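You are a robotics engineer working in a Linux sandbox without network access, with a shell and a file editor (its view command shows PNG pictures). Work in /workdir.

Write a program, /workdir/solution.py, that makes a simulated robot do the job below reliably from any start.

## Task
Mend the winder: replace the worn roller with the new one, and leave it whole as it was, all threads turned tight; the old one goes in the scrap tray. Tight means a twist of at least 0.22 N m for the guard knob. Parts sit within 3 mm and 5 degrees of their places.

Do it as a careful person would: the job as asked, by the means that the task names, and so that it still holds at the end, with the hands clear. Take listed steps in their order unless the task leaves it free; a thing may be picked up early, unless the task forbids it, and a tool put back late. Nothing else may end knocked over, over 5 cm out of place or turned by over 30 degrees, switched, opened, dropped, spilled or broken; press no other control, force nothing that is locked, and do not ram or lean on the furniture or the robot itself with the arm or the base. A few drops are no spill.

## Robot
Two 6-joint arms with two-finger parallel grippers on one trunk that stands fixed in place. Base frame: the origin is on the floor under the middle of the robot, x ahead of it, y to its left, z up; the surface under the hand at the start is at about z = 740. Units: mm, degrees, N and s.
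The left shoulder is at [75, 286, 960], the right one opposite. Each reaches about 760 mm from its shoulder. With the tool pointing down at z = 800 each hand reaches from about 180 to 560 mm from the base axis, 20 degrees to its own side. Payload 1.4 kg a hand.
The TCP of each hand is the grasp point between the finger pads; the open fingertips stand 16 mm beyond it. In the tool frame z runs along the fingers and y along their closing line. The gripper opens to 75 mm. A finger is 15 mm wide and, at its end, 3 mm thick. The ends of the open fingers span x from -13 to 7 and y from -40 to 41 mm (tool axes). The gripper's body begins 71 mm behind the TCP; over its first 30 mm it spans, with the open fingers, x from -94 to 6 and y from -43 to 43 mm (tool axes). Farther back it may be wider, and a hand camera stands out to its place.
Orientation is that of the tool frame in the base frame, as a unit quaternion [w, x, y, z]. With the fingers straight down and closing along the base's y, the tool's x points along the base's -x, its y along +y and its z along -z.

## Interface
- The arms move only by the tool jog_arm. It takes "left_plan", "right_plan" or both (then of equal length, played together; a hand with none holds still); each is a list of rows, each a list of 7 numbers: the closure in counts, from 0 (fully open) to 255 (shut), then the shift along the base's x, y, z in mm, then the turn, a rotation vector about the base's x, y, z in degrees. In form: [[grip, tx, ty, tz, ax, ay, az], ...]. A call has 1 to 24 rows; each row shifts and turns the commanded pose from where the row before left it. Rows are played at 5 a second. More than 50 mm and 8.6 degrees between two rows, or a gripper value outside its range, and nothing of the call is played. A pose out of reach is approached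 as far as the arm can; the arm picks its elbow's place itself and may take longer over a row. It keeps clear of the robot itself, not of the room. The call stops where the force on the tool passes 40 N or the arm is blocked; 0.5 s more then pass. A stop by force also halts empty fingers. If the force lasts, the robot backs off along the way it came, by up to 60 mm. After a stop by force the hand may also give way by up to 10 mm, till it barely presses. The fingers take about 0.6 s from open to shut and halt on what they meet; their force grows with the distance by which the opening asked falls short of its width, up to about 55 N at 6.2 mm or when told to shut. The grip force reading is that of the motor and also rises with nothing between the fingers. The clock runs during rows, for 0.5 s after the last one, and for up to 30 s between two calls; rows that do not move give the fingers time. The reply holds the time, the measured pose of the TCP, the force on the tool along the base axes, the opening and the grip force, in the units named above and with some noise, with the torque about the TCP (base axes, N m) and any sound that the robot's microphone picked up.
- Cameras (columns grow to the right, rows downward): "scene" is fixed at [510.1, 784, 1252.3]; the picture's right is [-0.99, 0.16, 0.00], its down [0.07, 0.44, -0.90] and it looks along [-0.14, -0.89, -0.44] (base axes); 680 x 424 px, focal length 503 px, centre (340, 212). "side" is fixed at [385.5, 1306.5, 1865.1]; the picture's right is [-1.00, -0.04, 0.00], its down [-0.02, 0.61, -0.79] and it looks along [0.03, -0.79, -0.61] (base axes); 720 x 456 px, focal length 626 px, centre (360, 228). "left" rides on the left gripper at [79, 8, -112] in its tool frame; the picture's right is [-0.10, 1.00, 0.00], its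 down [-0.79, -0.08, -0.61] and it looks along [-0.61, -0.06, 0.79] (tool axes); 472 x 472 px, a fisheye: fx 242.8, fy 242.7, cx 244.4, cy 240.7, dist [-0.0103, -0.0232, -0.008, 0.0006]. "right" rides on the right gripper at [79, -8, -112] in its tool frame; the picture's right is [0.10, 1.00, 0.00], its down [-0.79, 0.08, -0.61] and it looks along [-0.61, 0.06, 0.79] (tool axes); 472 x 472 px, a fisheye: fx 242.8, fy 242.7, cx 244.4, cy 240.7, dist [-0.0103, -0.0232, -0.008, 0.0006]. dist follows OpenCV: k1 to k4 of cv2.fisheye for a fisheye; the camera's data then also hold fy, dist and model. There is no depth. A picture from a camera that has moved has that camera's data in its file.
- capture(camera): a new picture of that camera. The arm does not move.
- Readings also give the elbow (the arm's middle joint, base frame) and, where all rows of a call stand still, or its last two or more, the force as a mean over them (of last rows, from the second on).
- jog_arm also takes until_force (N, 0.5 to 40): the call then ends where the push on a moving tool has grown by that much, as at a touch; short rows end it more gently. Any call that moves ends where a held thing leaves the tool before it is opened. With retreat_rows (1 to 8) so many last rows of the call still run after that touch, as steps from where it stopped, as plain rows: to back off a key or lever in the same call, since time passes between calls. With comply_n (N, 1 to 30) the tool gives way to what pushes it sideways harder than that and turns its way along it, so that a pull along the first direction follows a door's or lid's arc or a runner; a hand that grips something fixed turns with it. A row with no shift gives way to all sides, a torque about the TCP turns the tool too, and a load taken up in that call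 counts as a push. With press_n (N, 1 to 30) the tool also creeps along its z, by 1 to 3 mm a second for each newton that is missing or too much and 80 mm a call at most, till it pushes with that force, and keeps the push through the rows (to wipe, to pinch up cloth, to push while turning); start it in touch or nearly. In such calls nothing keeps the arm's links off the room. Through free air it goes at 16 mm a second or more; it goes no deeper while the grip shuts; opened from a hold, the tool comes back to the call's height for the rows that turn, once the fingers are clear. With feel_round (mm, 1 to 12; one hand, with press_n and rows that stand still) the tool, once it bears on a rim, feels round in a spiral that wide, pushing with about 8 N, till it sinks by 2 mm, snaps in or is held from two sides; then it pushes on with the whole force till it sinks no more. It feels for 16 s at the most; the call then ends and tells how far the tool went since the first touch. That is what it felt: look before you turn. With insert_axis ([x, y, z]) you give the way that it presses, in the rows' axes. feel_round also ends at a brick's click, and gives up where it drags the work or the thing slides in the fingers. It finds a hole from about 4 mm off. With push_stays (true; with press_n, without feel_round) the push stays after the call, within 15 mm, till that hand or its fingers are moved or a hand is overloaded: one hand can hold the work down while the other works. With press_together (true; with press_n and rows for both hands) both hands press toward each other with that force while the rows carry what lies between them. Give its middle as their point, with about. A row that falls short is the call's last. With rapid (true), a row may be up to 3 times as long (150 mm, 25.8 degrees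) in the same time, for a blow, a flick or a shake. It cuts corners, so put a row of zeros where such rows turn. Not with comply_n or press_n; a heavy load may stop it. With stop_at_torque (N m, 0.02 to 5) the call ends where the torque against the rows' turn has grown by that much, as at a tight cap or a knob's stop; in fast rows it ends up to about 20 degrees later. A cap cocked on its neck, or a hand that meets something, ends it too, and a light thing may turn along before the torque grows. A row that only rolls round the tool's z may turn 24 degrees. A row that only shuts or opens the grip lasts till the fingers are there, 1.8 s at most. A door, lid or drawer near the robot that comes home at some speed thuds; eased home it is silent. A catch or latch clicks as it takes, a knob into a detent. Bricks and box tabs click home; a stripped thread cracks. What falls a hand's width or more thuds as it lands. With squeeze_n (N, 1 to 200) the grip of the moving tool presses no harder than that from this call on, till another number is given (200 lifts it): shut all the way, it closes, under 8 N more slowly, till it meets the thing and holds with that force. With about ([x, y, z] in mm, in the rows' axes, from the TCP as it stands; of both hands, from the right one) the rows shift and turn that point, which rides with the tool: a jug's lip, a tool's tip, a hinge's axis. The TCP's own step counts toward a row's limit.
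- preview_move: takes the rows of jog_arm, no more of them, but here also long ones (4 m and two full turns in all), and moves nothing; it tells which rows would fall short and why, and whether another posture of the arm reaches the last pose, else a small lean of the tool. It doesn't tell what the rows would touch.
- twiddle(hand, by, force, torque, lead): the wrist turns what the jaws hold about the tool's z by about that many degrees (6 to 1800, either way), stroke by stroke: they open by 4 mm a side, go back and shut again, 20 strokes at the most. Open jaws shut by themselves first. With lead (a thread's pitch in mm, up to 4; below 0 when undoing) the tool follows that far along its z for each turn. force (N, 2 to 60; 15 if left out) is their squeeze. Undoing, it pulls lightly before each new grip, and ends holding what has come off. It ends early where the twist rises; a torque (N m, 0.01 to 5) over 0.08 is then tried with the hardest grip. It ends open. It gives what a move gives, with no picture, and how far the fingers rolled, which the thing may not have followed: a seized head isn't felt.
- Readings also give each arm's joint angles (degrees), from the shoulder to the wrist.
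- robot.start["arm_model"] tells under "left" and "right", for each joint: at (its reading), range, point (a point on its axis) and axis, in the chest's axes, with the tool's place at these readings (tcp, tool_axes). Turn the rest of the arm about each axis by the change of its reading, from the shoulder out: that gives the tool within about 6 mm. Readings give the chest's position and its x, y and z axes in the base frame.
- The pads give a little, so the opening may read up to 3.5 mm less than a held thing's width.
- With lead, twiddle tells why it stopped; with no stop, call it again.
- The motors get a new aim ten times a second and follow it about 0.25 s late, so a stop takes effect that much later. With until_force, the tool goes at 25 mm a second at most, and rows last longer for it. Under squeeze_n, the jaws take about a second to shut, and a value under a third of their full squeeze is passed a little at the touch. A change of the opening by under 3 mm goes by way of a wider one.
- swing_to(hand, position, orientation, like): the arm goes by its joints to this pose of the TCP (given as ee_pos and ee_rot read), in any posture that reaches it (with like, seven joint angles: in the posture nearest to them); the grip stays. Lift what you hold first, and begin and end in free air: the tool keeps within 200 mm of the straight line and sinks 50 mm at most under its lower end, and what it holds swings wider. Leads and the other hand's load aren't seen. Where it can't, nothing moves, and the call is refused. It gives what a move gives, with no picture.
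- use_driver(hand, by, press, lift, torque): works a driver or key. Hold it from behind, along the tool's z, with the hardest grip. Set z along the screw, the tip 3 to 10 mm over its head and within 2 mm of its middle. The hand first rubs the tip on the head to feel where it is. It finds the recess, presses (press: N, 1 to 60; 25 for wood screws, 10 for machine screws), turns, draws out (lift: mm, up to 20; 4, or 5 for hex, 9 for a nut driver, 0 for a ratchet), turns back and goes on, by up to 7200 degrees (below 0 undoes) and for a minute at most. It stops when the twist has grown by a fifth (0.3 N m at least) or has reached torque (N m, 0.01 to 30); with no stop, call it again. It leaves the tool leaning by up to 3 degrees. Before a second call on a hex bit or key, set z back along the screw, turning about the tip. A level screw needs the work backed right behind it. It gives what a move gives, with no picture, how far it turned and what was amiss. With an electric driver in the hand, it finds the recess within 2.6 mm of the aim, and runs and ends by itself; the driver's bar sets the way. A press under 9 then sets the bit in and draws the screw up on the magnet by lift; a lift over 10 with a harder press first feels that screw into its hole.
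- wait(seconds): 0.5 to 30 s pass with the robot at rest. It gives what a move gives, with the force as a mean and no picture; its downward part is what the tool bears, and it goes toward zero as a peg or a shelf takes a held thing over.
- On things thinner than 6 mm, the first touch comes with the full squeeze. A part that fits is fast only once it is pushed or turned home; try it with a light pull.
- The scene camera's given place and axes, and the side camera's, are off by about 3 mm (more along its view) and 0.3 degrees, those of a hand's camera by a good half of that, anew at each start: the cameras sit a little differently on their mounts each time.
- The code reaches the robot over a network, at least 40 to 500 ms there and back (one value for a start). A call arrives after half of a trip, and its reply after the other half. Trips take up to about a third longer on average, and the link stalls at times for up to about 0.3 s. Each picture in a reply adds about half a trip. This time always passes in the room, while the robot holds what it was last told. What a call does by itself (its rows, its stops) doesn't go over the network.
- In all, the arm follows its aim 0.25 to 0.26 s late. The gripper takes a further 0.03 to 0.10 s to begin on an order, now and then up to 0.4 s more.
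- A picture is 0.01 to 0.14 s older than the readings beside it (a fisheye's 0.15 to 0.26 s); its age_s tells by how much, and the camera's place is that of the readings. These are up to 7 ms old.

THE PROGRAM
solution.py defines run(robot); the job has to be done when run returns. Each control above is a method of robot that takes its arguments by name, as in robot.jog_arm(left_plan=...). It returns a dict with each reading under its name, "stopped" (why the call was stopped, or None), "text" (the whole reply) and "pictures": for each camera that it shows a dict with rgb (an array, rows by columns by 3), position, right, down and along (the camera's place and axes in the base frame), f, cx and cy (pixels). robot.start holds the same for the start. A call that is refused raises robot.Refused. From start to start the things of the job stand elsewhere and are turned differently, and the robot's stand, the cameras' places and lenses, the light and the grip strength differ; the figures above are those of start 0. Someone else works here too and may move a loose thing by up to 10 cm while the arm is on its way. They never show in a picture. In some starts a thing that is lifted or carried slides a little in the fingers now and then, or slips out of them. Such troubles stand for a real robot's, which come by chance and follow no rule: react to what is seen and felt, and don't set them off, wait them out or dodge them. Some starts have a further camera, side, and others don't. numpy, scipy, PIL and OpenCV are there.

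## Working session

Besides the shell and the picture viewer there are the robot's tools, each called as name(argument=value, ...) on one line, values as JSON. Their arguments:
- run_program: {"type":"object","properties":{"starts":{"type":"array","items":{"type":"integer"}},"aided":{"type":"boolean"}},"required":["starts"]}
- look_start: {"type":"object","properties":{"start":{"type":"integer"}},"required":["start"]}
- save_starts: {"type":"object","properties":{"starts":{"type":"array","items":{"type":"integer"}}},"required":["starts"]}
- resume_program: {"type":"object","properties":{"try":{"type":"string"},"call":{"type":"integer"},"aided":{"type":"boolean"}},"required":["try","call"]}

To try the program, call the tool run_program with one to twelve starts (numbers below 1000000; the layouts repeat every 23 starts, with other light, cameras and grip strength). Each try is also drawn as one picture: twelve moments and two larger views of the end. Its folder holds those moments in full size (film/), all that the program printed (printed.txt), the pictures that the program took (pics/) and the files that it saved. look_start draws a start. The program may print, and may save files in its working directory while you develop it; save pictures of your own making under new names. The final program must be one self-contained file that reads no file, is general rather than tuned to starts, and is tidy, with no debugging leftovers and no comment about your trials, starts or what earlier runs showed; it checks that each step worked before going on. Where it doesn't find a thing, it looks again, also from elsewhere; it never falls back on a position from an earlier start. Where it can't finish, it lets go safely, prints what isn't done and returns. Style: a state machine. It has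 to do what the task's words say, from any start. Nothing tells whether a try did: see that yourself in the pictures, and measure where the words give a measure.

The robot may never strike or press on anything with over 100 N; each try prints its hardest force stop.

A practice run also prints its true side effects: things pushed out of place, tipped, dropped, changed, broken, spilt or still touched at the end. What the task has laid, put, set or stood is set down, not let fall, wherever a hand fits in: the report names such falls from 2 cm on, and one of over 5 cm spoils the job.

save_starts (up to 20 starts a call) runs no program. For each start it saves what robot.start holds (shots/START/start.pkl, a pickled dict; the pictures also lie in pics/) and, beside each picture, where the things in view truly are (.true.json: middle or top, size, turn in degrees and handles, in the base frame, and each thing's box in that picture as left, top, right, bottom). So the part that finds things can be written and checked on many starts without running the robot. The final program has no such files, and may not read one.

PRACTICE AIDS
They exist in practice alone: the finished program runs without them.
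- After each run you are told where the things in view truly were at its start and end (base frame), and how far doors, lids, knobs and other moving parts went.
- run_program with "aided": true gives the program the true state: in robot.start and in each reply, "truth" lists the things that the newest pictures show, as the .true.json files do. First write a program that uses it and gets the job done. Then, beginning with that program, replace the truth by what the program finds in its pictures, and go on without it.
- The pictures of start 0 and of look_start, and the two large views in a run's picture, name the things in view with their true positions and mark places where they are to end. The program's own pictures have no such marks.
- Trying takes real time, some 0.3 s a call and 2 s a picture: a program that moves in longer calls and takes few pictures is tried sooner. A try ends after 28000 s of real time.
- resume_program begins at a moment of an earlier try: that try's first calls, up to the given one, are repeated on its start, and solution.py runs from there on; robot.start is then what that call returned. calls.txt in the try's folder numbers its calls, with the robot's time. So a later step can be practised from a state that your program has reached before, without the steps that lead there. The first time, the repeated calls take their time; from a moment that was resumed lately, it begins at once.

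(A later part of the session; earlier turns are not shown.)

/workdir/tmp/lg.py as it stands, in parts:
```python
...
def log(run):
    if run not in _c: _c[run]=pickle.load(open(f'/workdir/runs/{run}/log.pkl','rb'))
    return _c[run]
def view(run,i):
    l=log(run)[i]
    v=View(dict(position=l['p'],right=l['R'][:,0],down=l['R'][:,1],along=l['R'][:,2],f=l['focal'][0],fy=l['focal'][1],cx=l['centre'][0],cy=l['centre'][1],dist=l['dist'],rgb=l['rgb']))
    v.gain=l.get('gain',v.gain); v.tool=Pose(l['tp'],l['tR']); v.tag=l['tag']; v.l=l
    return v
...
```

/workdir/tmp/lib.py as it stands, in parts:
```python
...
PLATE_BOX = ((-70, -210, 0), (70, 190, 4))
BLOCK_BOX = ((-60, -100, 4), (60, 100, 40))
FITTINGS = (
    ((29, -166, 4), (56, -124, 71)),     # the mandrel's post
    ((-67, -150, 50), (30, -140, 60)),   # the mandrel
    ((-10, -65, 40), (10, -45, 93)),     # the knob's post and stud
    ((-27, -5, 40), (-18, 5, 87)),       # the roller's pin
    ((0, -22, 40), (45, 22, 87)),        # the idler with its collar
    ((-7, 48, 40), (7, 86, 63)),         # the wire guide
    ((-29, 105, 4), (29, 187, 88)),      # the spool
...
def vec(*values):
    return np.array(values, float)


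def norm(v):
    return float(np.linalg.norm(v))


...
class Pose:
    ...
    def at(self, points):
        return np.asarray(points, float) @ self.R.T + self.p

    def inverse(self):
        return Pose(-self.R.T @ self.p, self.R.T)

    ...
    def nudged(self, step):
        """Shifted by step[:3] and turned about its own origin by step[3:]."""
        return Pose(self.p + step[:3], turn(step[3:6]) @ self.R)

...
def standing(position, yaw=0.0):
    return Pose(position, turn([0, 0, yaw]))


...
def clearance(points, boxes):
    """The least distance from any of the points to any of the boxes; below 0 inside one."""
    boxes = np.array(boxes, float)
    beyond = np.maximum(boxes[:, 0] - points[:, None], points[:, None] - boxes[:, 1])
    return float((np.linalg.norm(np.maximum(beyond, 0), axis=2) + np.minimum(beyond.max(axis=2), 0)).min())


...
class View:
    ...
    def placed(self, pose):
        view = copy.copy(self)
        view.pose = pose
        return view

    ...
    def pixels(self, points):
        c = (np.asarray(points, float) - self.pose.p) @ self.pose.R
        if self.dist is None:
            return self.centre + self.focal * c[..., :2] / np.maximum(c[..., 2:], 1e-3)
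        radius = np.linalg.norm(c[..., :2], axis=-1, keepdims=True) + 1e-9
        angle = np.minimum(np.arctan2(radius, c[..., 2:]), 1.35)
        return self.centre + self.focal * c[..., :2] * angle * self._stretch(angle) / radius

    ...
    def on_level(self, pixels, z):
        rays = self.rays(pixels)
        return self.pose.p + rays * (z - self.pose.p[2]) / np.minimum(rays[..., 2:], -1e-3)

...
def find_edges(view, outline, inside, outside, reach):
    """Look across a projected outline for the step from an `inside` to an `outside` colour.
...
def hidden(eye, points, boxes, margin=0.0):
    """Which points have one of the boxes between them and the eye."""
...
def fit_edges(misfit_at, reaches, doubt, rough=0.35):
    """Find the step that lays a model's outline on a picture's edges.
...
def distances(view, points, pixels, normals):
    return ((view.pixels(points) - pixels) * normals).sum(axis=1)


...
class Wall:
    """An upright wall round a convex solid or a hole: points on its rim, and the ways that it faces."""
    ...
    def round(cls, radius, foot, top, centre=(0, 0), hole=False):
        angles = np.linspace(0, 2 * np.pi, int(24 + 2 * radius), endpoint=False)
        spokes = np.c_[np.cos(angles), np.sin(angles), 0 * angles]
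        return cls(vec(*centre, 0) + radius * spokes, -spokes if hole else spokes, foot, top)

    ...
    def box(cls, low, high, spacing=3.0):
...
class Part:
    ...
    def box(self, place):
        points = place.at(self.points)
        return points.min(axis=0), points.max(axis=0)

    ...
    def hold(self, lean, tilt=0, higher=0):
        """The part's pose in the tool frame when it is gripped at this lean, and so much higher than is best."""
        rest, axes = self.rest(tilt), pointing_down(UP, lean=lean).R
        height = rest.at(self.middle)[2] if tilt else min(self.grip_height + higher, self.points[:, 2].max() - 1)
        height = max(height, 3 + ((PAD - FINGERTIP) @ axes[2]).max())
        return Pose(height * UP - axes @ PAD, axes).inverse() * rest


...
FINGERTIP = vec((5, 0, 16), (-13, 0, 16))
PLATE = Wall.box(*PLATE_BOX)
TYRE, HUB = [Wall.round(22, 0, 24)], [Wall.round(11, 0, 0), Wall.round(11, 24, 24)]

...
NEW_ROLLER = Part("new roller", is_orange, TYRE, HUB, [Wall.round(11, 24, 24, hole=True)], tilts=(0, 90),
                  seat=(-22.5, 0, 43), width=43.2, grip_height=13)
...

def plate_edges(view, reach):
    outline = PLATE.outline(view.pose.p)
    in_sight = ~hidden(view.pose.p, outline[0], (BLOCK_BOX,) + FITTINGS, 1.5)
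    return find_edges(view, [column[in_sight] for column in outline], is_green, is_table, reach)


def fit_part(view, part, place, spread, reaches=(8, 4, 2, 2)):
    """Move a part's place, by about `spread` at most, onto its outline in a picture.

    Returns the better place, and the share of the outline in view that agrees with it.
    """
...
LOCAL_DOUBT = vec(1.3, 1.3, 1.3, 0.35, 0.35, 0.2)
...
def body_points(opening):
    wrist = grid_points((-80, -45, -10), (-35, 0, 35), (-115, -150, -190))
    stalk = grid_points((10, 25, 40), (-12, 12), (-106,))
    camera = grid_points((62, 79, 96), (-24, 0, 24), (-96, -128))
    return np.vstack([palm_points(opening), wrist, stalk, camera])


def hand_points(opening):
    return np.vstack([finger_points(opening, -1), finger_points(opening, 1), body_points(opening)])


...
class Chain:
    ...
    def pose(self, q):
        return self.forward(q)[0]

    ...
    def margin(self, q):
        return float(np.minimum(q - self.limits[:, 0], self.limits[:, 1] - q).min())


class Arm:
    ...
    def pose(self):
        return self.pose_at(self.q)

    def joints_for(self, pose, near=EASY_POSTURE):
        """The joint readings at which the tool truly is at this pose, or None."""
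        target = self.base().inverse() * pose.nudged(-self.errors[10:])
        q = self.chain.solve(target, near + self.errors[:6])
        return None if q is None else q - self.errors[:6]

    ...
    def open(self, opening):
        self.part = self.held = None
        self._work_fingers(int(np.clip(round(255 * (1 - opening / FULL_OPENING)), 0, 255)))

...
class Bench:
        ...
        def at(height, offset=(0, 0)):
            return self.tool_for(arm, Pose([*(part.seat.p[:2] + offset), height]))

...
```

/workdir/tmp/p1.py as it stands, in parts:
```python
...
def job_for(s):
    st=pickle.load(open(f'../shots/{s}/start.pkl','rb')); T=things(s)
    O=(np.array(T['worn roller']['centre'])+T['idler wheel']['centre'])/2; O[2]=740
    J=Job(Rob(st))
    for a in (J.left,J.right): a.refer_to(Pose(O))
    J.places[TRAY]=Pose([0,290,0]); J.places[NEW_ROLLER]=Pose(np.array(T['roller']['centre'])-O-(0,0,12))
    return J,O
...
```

```bash
cd /workdir/tmp && cat p1.py; cat > s4d.py <<'E'
from lg import *
import glob
for d in sorted(glob.glob('/workdir/runs/024_*')):
    run=d.split('/')[-1]
    for i,l in enumerate(log(run)):
        if l['q'][2]<47 and run!='024_start4': print(run,i,l['tag'],l['hand'][0],'q3',l['q'][2].round(),'n',l['n'],'d',l['d'].round(1),l['tp'].round())
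E
python3 s4d.py
```

```text
from lg import *
import json,glob,time,sys
class Rob:
    def __init__(s,st): s.start=st
    def swing_to(s,**k): return s.start
def things(s):
    T={}
    for f in glob.glob(f'../shots/{s}/pics/*.true.json'):
        for t in json.load(open(f))['things']:
            if 'centre' in t: T[t['name']]=t
    return T
def job_for(s):
    st=pickle.load(open(f'../shots/{s}/start.pkl','rb')); T=things(s)
    O=(np.array(T['worn roller']['centre'])+T['idler wheel']['centre'])/2; O[2]=740
    J=Job(Rob(st))
    for a in (J.left,J.right): a.refer_to(Pose(O))
    J.places[TRAY]=Pose([0,290,0]); J.places[NEW_ROLLER]=Pose(np.array(T['roller']['centre'])-O-(0,0,12))
    return J,O
class Done(Exception): pass
def aside(J,arm,part,wish,taker,leans=LEANS):
    out=[]
    def stop(arm,place): out.append(place); raise Done
    J.carry_over=stop
    try: J.lay_aside(arm,wish,taker,leans)
    except Done: pass
    J.places[part]=out[0]; t=J.tool_for(arm,out[0]); arm.part=None
    return f'{out[0].p[:2].round().astype(int)}y{yaw_of(t):.0f}'+(f't{tilt_of(out[0]):.0f}' if tilt_of(out[0])>1 else '')
def grab(J,part,arms,leans):
    for arm in arms:
        c,g=J.best_grasp(arm,part,J.places[part],leans)
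        if g:
            arm.part,arm.held=part,g[1]; del J.places[part]
            return arm,f'{arm.hand[0]}:y{yaw_of(g[0]*g[1].inverse()):.0f}l{lean_of(g[1]):.0f}c{c:.0f}'
    raise Trouble('no grasp '+part.name)
def fetch(J,part,leans):
    o=''
    for _ in range(6):
        arm,t=grab(J,part,(J.right,J.left),leans); o+=t
        if arm is J.right and beyond(lean_of(arm.held),leans)<4: arm.part=None; return o
        o+='>'+aside(J,arm,part,PARKING[part],J.right,leans)+'>'
        p=J.places[part]; tilt=90*round(tilt_of(p)/90); st=part.stances(p)[0][0]
        J.places[part]=standing([*st.p[:2],0],yaw_of(st))*part.rest(tilt)
    return o+' FAIL'
if __name__=='__main__':
  import builtins; P=print
  for s in range(23):
    J,O=job_for(s); t0=time.time(); o=[f'{s} {O[:2].astype(int)} {J.places[NEW_ROLLER].p[:2].astype(int)}']
    builtins.print=lambda *a,**k:None
    try:
        S=Strokes(J.right); o.append(f'S{S.low},{S.high},{S.lean}')
        J.right.part,J.right.held=KNOB,KNOB.hold(S.lean); del J.places[KNOB]
        o.append('K'+aside(J,J.right,KNOB,PARKING[KNOB],J.right))
        for part in (GUARD,COLLAR,WORN_ROLLER):
            a,t=grab(J,part,(J.right,),J.leans_for_seat(part))
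            o.append(part.name[0].upper()+t[4:]+aside(J,a,part,PARKING.get(part,J.right.base().at([350,0,0])[:2]),J.left if part is WORN_ROLLER else J.right))
        a,t=grab(J,WORN_ROLLER,(J.left,),LEANS); p=J.best_place(a,[(0,vec(0,290,4))],lambda p:0); o.append(t+f' tray y{yaw_of(p):.0f} t{tilt_of(p):.0f}'); a.part=None
        for part in (NEW_ROLLER,COLLAR,GUARD): o.append(fetch(J,part,J.leans_for_seat(part))); J.places[part]=part.seat
        o.append(fetch(J,KNOB,[S.lean]))
    except Trouble as e: o.append('!!'+str(e))
    builtins.print=P
    print(*o,f'{time.time()-t0:.1f}s',sep='|')
024_start1 58 fit_guard find r q3 47.0 n 189 d [-0.4 -0.1  0.1  0.   0.  -0.1] [ -5.   9. 147.]
024_start11 5 take_off_knob reach_for_knob r q3 46.0 n 183 d [ 0.4  0.  -0.1 -0.1  0.  -0.1] [ -3. -56. 131.]
024_start11 12 take_off_guard hover_over r q3 31.0 n 163 d [-0.4 -1.8 -1.6 -0.4  0.1  0.2] [ -3.   4. 145.]
024_start11 13 take_off_guard pick_up r q3 44.0 n 113 d [ 0.2 -0.2  0.  -0.  -0.1 -0. ] [ -2.   5. 106.]
024_start11 14 take_off_guard pick_up r q3 41.0 n 114 d [ 0.3 -0.2  0.1  0.1 -0.1 -0. ] [ -1.   8. 103.]
024_start11 15 take_off_guard check_hold r q3 29.0 n 155 d [-0.2  0.2  1.1  0.   0.  -0. ] [  2.   9. 139.]
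024_start11 18 take_off_collar hover_over r q3 43.0 n 166 d [ 0.2  0.  -0.4  0.1 -0.   0. ] [-23.   0. 130.]
024_start11 21 take_off_collar check_hold r q3 40.0 n 169 d [ 0.5  0.5  1.3  0.2 -0.2 -0. ] [-22.   2. 128.]
024_start11 27 take_off_worn_roller check_hold r q3 41.0 n 170 d [-0.5  0.1 -0.   0.  -0.1  0.1] [-24.   1. 129.]
024_start11 48 fit_collar check_hold r q3 43.0 n 170 d [ 0.5 -0.9 -1.4 -0.6  0.   0.1] [-26.  -3. 121.]
024_start11 49 fit_collar thread_on r q3 46.0 n 162 d [ 0.2 -0.6  0.  -0.1 -0.1 -0.1] [-23.  -2. 109.]
024_start11 50 fit_collar find r q3 42.0 n 177 d [-0.3  0.5  0.2  0.1 -0.   0.1] [-26.   1. 132.]
024_start11 63 fit_knob check_hold r q3 44.0 n 174 d [-1.1 -0.9 -0.6 -0.4 -0.1 -0. ] [ -4. -56. 134.]
024_start11 64 fit_knob start_thread r q3 46.0 n 176 d [-0.4  0.2 -0.1 -0.  -0.2  0.1] [ -4. -55. 120.]
024_start14 14 take_off_guard hover_over r q3 35.0 n 144 d [ 0.4 -1.4 -1.2 -0.3 -0.  -0.1] [ -4.   3. 146.]
024_start14 15 take_off_guard pick_up r q3 47.0 n 104 d [-0.1 -0.7 -0.4 -0.2 -0.1 -0.1] [ -5.   4. 103.]
024_start14 16 take_off_guard pick_up r q3 46.0 n 102 d [-0.3  0.6  0.8  0.1  0.   0.1] [ -4.   6. 104.]
024_start14 17 take_off_guard check_hold r q3 40.0 n 147 d [-0.1 -0.1 -0.2  0.1  0.1 -0. ] [ -4.   7. 134.]
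024_start14 20 take_off_collar hover_over r q3 44.0 n 148 d [ 0.6 -0.2 -0.1 -0.  -0.3 -0.2] [-23.  -1. 132.]
024_start14 23 take_off_collar check_hold r q3 41.0 n 139 d [ 0.2  0.2  0.   0.1 -0.1 -0. ] [-24.   2. 128.]
024_start14 29 take_off_worn_roller check_hold r q3 42.0 n 129 d [-0.2  0.  -0.   0.1 -0.  -0. ] [-24.   1. 128.]
024_start14 39 fit_new_roller find r q3 26.0 n 15 d [ 1.1  0.1  0.4  0.1 -0.1 -0.1] [ 95. -37.  75.]
024_start14 40 fit_new_roller pick_up r q3 30.0 n 0 d [ 0.  0.  0.  0. -0. -0.] [ 94. -34.  33.]
024_start14 41 fit_new_roller pick_up r q3 29.0 n 0 d [ 0.  0.  0.  0. -0. -0.] [ 93. -32.  27.]
024_start14 42 fit_new_roller check_hold r q3 18.0 n 15 d [ 0.  0.  0.  0. -0. -0.] [ 95. -32.  63.]
024_start14 52 fit_collar check_hold r q3 42.0 n 126 d [ 0.2 -0.9 -1.7 -0.7  0.3 -0.1] [-27.  -1. 125.]
024_start14 53 fit_collar thread_on r q3 45.0 n 129 d [ 0.2 -0.1  0.1  0.  -0.  -0. ] [-23.   1. 114.]
024_start14 54 fit_collar find r q3 42.0 n 145 d [ 0.3  0.1  0.2 -0.  -0.   0. ] [-26.  -0. 131.]
024_start14 59 fit_guard check_hold r q3 36.0 n 137 d [ 0.5 -0.8 -0.2  0.1 -0.2 -0.3] [ -1.   7. 141.]
024_start14 60 fit_guard thread_on r q3 39.0 n 123 d [-0.3  0.   0.1  0.   0.   0. ] [ -2.  10. 126.]
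024_start14 61 fit_guard thread_on r q3 39.0 n 127 d [ 0.3 -0.1  0.1  0.  -0.   0. ] [ -3.   8. 121.]
024_start14 62 fit_guard check_hold r q3 32.0 n 137 d [-0.1  0.  -0.3  0.1  0.1  0. ] [ -2.   8. 136.]
024_start14 63 fit_guard thread_on r q3 39.0 n 135 d [-0.3  0.1 -0.   0.1  0.   0. ] [ -2.   8. 123.]
024_start14 64 fit_guard thread_on r q3 38.0 n 128 d [ 0.2 -0.2  0.2 -0.  -0.  -0. ] [ -3.   8. 119.]
024_start14 70 fit_knob check_hold r q3 45.0 n 165 d [-0.3 -0.  -0.7 -0.2 -0.1 -0.1] [ -4. -57. 131.]
024_start14 71 fit_knob start_thread r q3 46.0 n 172 d [-0.5  0.2 -0.1 -0.  -0.2  0. ] [ -3. -55. 118.]
024_start6 58 fit_guard find r q3 47.0 n 177 d [-0.1  0.3 -0.5  0.1  0.   0. ] [ -3.   8. 150.]
024_start7 42 fit_new_roller find r q3 41.0 n 106 d [-0.1  0.7  0.4  0.2  0.   0.1] [  -7. -360.   95.]
024_start7 46 fit_new_roller check_hold r q3 47.0 n 76 d [ 0.3  0.4 -0.2 -0.  -0.  -0. ] [  -5. -360.   45.]
```

```bash
cd /workdir/tmp && cat > p4.py <<'E'
from p1 import *
import lib
FIT=list(FITTINGS); FIT[4]=((0,-22,40),(45,22,67)); FIT.append(((12,-10,40),(33,10,87)))
for s in (4,14,11,12):
    J,O=job_for(s); P=J.places[NEW_ROLLER]; print(s,O,P.p)
    for arm in (J.right,J.left):
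      rows=[]
      for higher in (0,10):
        for yaw in range(-90,140,5):
            for lean in np.arange(0,56,2.5):
                tool=standing(P.p,yaw)*NEW_ROLLER.hold(float(lean),0,higher).inverse()
                q=arm.joints_for(tool)
                if q is None or arm.chain.margin(q)<8: continue
                hand=tool.at(hand_points(60))
                room=min(clearance(hand,[BLOCK_BOX,*FIT]),tool.at(body_points(60))[:,2].min()-3)
                if room>0: rows.append((round(q[2]),round(room,1),yaw,float(lean),higher))
      for r in (1,3,5,8):
        print(' ',arm.hand,r,sorted([x for x in rows if x[1]>=r])[::-1][:4])
E
python3 p4.py
```

```text
4 [ 485.5 -100.   740. ] [97.5 69.   0. ]
  right 1 [(71, 5.1, 15, 37.5, 10), (70, 5.1, 10, 37.5, 10), (68, 5.6, 5, 37.5, 10), (67, 1.9, 25, 35.0, 10)]
  right 3 [(71, 5.1, 15, 37.5, 10), (70, 5.1, 10, 37.5, 10), (68, 5.6, 5, 37.5, 10), (66, 6.4, 15, 35.0, 10)]
  right 5 [(71, 5.1, 15, 37.5, 10), (70, 5.1, 10, 37.5, 10), (68, 5.6, 5, 37.5, 10), (66, 6.4, 15, 35.0, 10)]
  right 8 [(63, 9.3, 5, 35.0, 10), (61, 10.7, 0, 35.0, 10), (59, 10.9, 10, 32.5, 10), (58, 13.3, 5, 32.5, 10)]
  left 1 [(46, 1.0, -5, 37.5, 10), (42, 5.9, 0, 37.5, 10), (39, 1.1, -5, 35.0, 0), (38, 1.1, -5, 35.0, 10)]
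  left 3 [(42, 5.9, 0, 37.5, 10), (36, 5.6, 5, 37.5, 10), (33, 10.7, 0, 35.0, 10), (24, 5.1, 10, 37.5, 10)]
  left 5 [(42, 5.9, 0, 37.5, 10), (36, 5.6, 5, 37.5, 10), (33, 10.7, 0, 35.0, 10), (24, 5.1, 10, 37.5, 10)]
  left 8 [(33, 10.7, 0, 35.0, 10), (22, 9.3, 5, 35.0, 10)]
14 [485.5 -50.  740. ] [ 98.5 -35.    0. ]
  right 1 [(73, 5.8, -10, 37.5, 10), (70, 1.0, 5, 32.5, 10), (69, 5.5, -10, 35.0, 10), (69, 2.5, -10, 35.0, 0)]
  right 3 [(73, 5.8, -10, 37.5, 10), (69, 5.5, -10, 35.0, 10), (65, 5.2, -10, 32.5, 10), (65, 4.8, -10, 32.5, 0)]
  right 5 [(73, 5.8, -10, 37.5, 10), (69, 5.5, -10, 35.0, 10), (65, 5.2, -10, 32.5, 10), (43, 5.4, -20, 25.0, 10)]
  right 8 []
  left 1 []
  left 3 []
  left 5 []
  left 8 []
11 [485.5 -50.  740. ] [  86.5 -335.     0. ]
  right 1 [(115, np.float64(5.6), -5, 52.5, 10), (115, np.float64(5.6), -10, 52.5, 10), (115, np.float64(5.6), -15, 52.5, 10), (114, np.float64(5.6), 0, 52.5, 10)]
  right 3 [(115, np.float64(5.6), -5, 52.5, 10), (115, np.float64(5.6), -10, 52.5, 10), (115, np.float64(5.6), -15, 52.5, 10), (114, np.float64(5.6), 0, 52.5, 10)]
  right 5 [(115, np.float64(5.6), -5, 52.5, 10), (115, np.float64(5.6), -10, 52.5, 10), (115, np.float64(5.6), -15, 52.5, 10), (114, np.float64(5.6), 0, 52.5, 10)]
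  right 8 [(113, np.float64(11.8), -10, 50.0, 10), (112, np.float64(11.8), 0, 50.0, 10), (112, np.float64(11.8), -5, 50.0, 10), (112, np.float64(11.8), -15, 50.0, 10)]
  left 1 []
  left 3 []
  left 5 []
  left 8 []
12 [485.5 -50.  740. ] [  93.5 -284.     0. ]
  right 1 [(115, np.float64(5.6), -5, 52.5, 10), (114, np.float64(5.6), 5, 52.5, 10), (114, np.float64(5.6), 0, 52.5, 10), (114, np.float64(5.6), -10, 52.5, 10)]
  right 3 [(115, np.float64(5.6), -5, 52.5, 10), (114, np.float64(5.6), 5, 52.5, 10), (114, np.float64(5.6), 0, 52.5, 10), (114, np.float64(5.6), -10, 52.5, 10)]
  right 5 [(115, np.float64(5.6), -5, 52.5, 10), (114, np.float64(5.6), 5, 52.5, 10), (114, np.float64(5.6), 0, 52.5, 10), (114, np.float64(5.6), -10, 52.5, 10)]
  right 8 [(112, np.float64(11.8), 5, 50.0, 10), (112, np.float64(11.8), 0, 50.0, 10), (112, np.float64(11.8), -5, 50.0, 10), (112, np.float64(11.8), -10, 50.0, 10)]
  left 1 []
  left 3 []
  left 5 []
  left 8 []
```

```bash
cd /workdir && cp -r src old/src_024 && python3 - <<'E'
import re
def sub(f,a,b,n=1):
    s=open(f).read(); assert s.count(a)>=1,(f,a); assert n!=1 or s.count(a)==1,(f,a,s.count(a)); open(f,'w').write(s.replace(a,b))
sub('src/a_head.py',"""    ((0, -22, 40), (45, 22, 87)),        # the idler with its collar
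""","""    ((0, -22, 40), (45, 22, 67)),        # the idler
    ((12, -10, 40), (33, 10, 87)),       # its collar and pin
""")
sub('src/c_winder.py',"PLATE = Wall.box(*PLATE_BOX)\n","PLATE, BLOCK = Wall.box(*PLATE_BOX), Wall.box(*BLOCK_BOX, 2.0)\n")
sub('src/c_winder.py','''def plate_edges(view, reach):
    outline = PLATE.outline(view.pose.p)
    in_sight = ~hidden(view.pose.p, outline[0], (BLOCK_BOX,) + FITTINGS, 1.5)
    return find_edges(view, [column[in_sight] for column in outline], is_green, is_table, reach)
''','''def plate_edges(view, reach):
    """The edges at which the green plate, and the block on it, stand out against the table."""
    eye = view.pose.p
    plate, block = PLATE.outline(eye), BLOCK.outline(eye)
    behind = view.on_level(view.pixels(block[0]), PLATE_BOX[1][2])[:, :2]
    over_table = np.maximum(PLATE_BOX[0][:2] - behind, behind - PLATE_BOX[1][:2]).max(axis=1) > 3
    outline = [np.vstack(column) for column in zip(plate, block)]
    in_sight = np.r_[~hidden(eye, plate[0], [BLOCK_BOX], 1.5), over_table] & ~hidden(eye, outline[0], FITTINGS, 1.5)
    return find_edges(view, [column[in_sight] for column in outline], is_green, is_table, reach)
''')
E
cat src/[a-x]_*.py > tmp/lib.py; cd tmp; cat > b1.py <<'E'
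from lg import *
import glob
# residuals of block edges with the poses found from the plate alone
out=[]
for d in sorted(glob.glob('/workdir/runs/024_*')):
    run=d.split('/')[-1]
    for i,l in enumerate(log(run)):
        if l['n']<110: continue
        v=view(run,i); P,px,N=plate_edges(v,3)
        m=P[:,2]>30
        if m.sum()<8: continue
        r=distances(v,P,px,N)*np.linalg.norm(P-v.pose.p,axis=1)/243
        for name,k in (('far',P[:,0]>59.9),('near',P[:,0]<-59.9),('+y',P[:,1]>99.9),('-y',P[:,1]<-99.9)):
            k=k&m
            if k.sum()>=8:
                d3=(P[k]-v.pose.p).mean(axis=0); out.append((name,np.degrees(np.arctan2(abs(d3[0] if name in('far','near') else d3[1]),-d3[2])),np.median(r[k]),k.sum()))
for name in ('far','near','+y','-y'):
    for lo in range(0,90,15):
        a=np.array([o[2:] for o in out if o[0]==name and lo<=o[1]<lo+15])
        if len(a): print(name,lo,len(a),np.percentile(a[:,0],[10,50,90]).round(2),a[:,1].mean().round())
E
python3 b1.py
```

```text
far 15 3 [1.97 2.01 2.01] 30.0
far 30 249 [1.84 2.13 2.39] 21.0
far 45 38 [2.   2.21 2.98] 19.0
far 60 1 [1.66 1.66 1.66] 37.0
near 15 4 [1.31 1.48 1.55] 22.0
near 30 14 [1.3  1.58 1.77] 24.0
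+y 15 3 [1.75 1.81 1.84] 8.0
+y 30 40 [1.44 1.91 2.3 ] 9.0
+y 60 2 [0.71 0.72 0.74] 13.0
-y 0 9 [0.99 1.53 2.97] 9.0
-y 15 27 [1.14 1.61 1.9 ] 8.0
-y 30 14 [1.39 1.74 2.02] 11.0
-y 60 1 [0.64 0.64 0.64] 22.0
```

```bash
cd /workdir && python3 - <<'E'
def sub(f,a,b,n=1):
    s=open(f).read(); assert s.count(a)==1,(f,a,s.count(a)); open(f,'w').write(s.replace(a,b))
sub('src/c_winder.py',"PLATE, BLOCK = Wall.box(*PLATE_BOX), Wall.box(*BLOCK_BOX, 2.0)\n","PLATE = Wall.box(*PLATE_BOX)\nBLOCK = Wall.box((-58.4, -98.5, 4), (58.4, 98.5, 39), 2.0)    # less its rounded edges\n")
E
cat src/[a-x]_*.py > tmp/lib.py; cd tmp; cat > b2.py <<'E'
from lg import *
import glob,lib
def fit(v,doubt,reaches=(8,4,2,2)):
    pose=v.tool; mount=pose.inverse()*v.pose
    def misfit_at(step, reach):
        edges = plate_edges(v.placed(pose.nudged(step) * mount), reach)
        return lambda trial: distances(v.placed(pose.nudged(trial) * mount), *edges)
    return fit_edges(misfit_at,reaches,np.diag(doubt**2))
if __name__=='__main__':
  out=[]
  for d in sorted(glob.glob('/workdir/runs/024_*')):
    run=d.split('/')[-1]
    for i,l in enumerate(log(run)):
        v=view(run,i)
        if l['n']<45:
            s,c,n=fit(v,vec(4,4,4,1,1,1),(14,8,4,2,2)); print(run,i,l['tag'],l['n'],'->',n,s.round(1),l['tp'].round())
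        elif 'thread' in l['tag']:
            s,c,n=fit(v,LOCAL_DOUBT); out.append(np.r_[s,n-l['n']])
  out=np.array(out); print(out.mean(0),out.std(0))
E
python3 b2.py
```

```text
024_start11 38 fit_new_roller pick_up 42 -> 42 [-0.3 -0.1 -0.4  0.1  0.1 -0.2] [  84. -337.   26.]
024_start11 39 fit_new_roller pick_up 40 -> 40 [-0.3 -0.  -0.5  0.2 -0.1 -0.1] [  84. -336.   21.]
024_start14 30 take_off_worn_roller check_hold 43 -> 82 [ 0.4 -1.7 -1.  -0.3  0.2 -0.1] [-124.   97.   55.]
024_start14 31 take_off_worn_roller find 44 -> 86 [ 0.2 -1.9 -0.9 -0.2  0.1  0.1] [-124.   92.   70.]
024_start14 39 fit_new_roller find 15 -> 59 [ 0.9 -0.8  0.6 -0.4 -0.2  0. ] [ 95. -37.  75.]
024_start14 40 fit_new_roller pick_up 0 -> 8 [ 2.7 -1.6 -0.5 -0.6 -0.   0.2] [ 94. -34.  33.]
024_start14 41 fit_new_roller pick_up 0 -> 13 [ 2.2 -1.5 -0.7 -0.6 -0.   0.2] [ 93. -32.  27.]
024_start14 42 fit_new_roller check_hold 15 -> 76 [ 2.2 -1.5 -0.1 -0.3 -0.  -0. ] [ 95. -32.  63.]
024_start2 31 scrap_worn_roller pick_up 44 -> 53 [ 0.5  0.  -1.1  0.2  0.2  0.1] [-117.   97.   26.]
024_start2 33 scrap_worn_roller check_hold 43 -> 68 [ 0.9  0.1 -1.8 -0.1  0.3  0.1] [-118.   97.   49.]
024_start4 32 scrap_worn_roller pick_up 38 -> 39 [-0.5  0.  -0.6 -0.1  0.1  0.1] [-169.  176.   28.]
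024_start4 33 scrap_worn_roller pick_up 43 -> 47 [-1.3 -0.6  0.2 -0.5 -0.1 -0.5] [-172.  178.   22.]
024_start4 38 fit_new_roller find 0 -> 46 [-7.  -4.4 -4.7 -0.5  0.2 -0.2] [96. 74. 85.]
024_start4 39 fit_new_roller find 0 -> 34 [-3.3  4.  -3.   0.4 -0.1 -0.5] [108.  70.  86.]
024_start4 40 fit_new_roller find 0 -> 0 [0. 0. 0. 0. 0. 0.] [98. 64. 68.]
024_start4 41 fit_new_roller find 0 -> 0 [0. 0. 0. 0. 0. 0.] [105.  63. 182.]
024_start4 42 fit_new_roller find 0 -> 23 [ 3.7 -0.3 -2.7  0.5 -0.9  0.9] [ 99.  62. 154.]
024_start4 43 fit_new_roller find 0 -> 0 [0. 0. 0. 0. 0. 0.] [95. 60. 56.]
024_start4 44 fit_new_roller find 0 -> 48 [-7.9  0.  -4.3 -0.1  1.1  0.1] [105.  63. 172.]
024_start4 45 fit_new_roller find 0 -> 0 [0. 0. 0. 0. 0. 0.] [98. 69. 47.]
024_start4 46 fit_new_roller find 22 -> 43 [ 2.9  0.6  1.7  0.3 -0.  -0.4] [114.  76. 176.]
024_start4 47 fit_new_roller find 0 -> 0 [0. 0. 0. 0. 0. 0.] [91. 72. 77.]
024_start4 48 fit_new_roller find 0 -> 49 [-5.9  0.  -2.9  0.1  1.2 -0.2] [ 96.  73. 186.]
024_start4 49 fit_new_roller find 0 -> 35 [-3.7 -4.5 -4.8 -0.3  0.3  0.2] [107.  76.  86.]
024_start4 50 fit_new_roller pick_up 0 -> 0 [0. 0. 0. 0. 0. 0.] [97. 73. 21.]
024_start4 51 fit_new_roller find 0 -> 37 [-4.1 -5.2 -3.3 -0.5  0.  -0.1] [101.  72.  72.]
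024_start4 52 fit_new_roller pick_up 0 -> 0 [0. 0. 0. 0. 0. 0.] [97. 72. 21.]
024_start4 53 fit_new_roller find 0 -> 0 [0. 0. 0. 0. 0. 0.] [87. 66. 48.]
024_start4 54 fit_new_roller find 0 -> 36 [-2.9  0.  -0.9  0.1  1.2 -0.1] [106.  71. 179.]
024_start4 55 fit_new_roller find 0 -> 0 [0. 0. 0. 0. 0. 0.] [92. 70. 56.]
024_start4 56 fit_new_roller find 0 -> 44 [-2.9  0.  -1.   0.2  1.  -0.3] [102.  71. 173.]
024_start4 57 fit_new_roller find 0 -> 0 [0. 0. 0. 0. 0. 0.] [86. 66. 52.]
024_start4 58 fit_new_roller find 0 -> 0 [0. 0. 0. 0. 0. 0.] [110.  75. 201.]
024_start4 60 fit_new_roller find 0 -> 41 [-4.  -5.  -2.8 -0.5 -0.  -0.2] [95. 70. 84.]
024_start4 61 fit_new_roller pick_up 0 -> 0 [0. 0. 0. 0. 0. 0.] [93. 70. 26.]
024_start4 62 fit_new_roller find 0 -> 0 [0. 0. 0. 0. 0. 0.] [90. 69. 55.]
024_start4 63 fit_new_roller find 0 -> 0 [0. 0. 0. 0. 0. 0.] [106.  74. 199.]
024_start4 65 fit_new_roller find 0 -> 41 [-3.5 -3.4 -2.1 -0.5  0.  -0. ] [93. 68. 81.]
024_start4 66 fit_new_roller pick_up 0 -> 0 [0. 0. 0. 0. 0. 0.] [101.  74.  45.]
024_start8 28 take_off_worn_roller check_hold 43 -> 93 [-0.2  1.5 -0.3 -0.4  0.1  0.1] [-119.  -24.   56.]
024_start8 39 fit_new_roller pick_up 44 -> 76 [ 0.9  1.  -2.5 -0.5  0.5 -0. ] [-117.   63.   28.]
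024_start8 41 fit_new_roller check_hold 42 -> 83 [ 1.   1.  -2.5 -0.4  0.4  0. ] [-119.   60.   53.]
[-0.12  0.28  0.03 -0.05 -0.07 -0.   19.83] [ 0.08  0.31  0.11  0.06  0.04  0.03 10.01]
```

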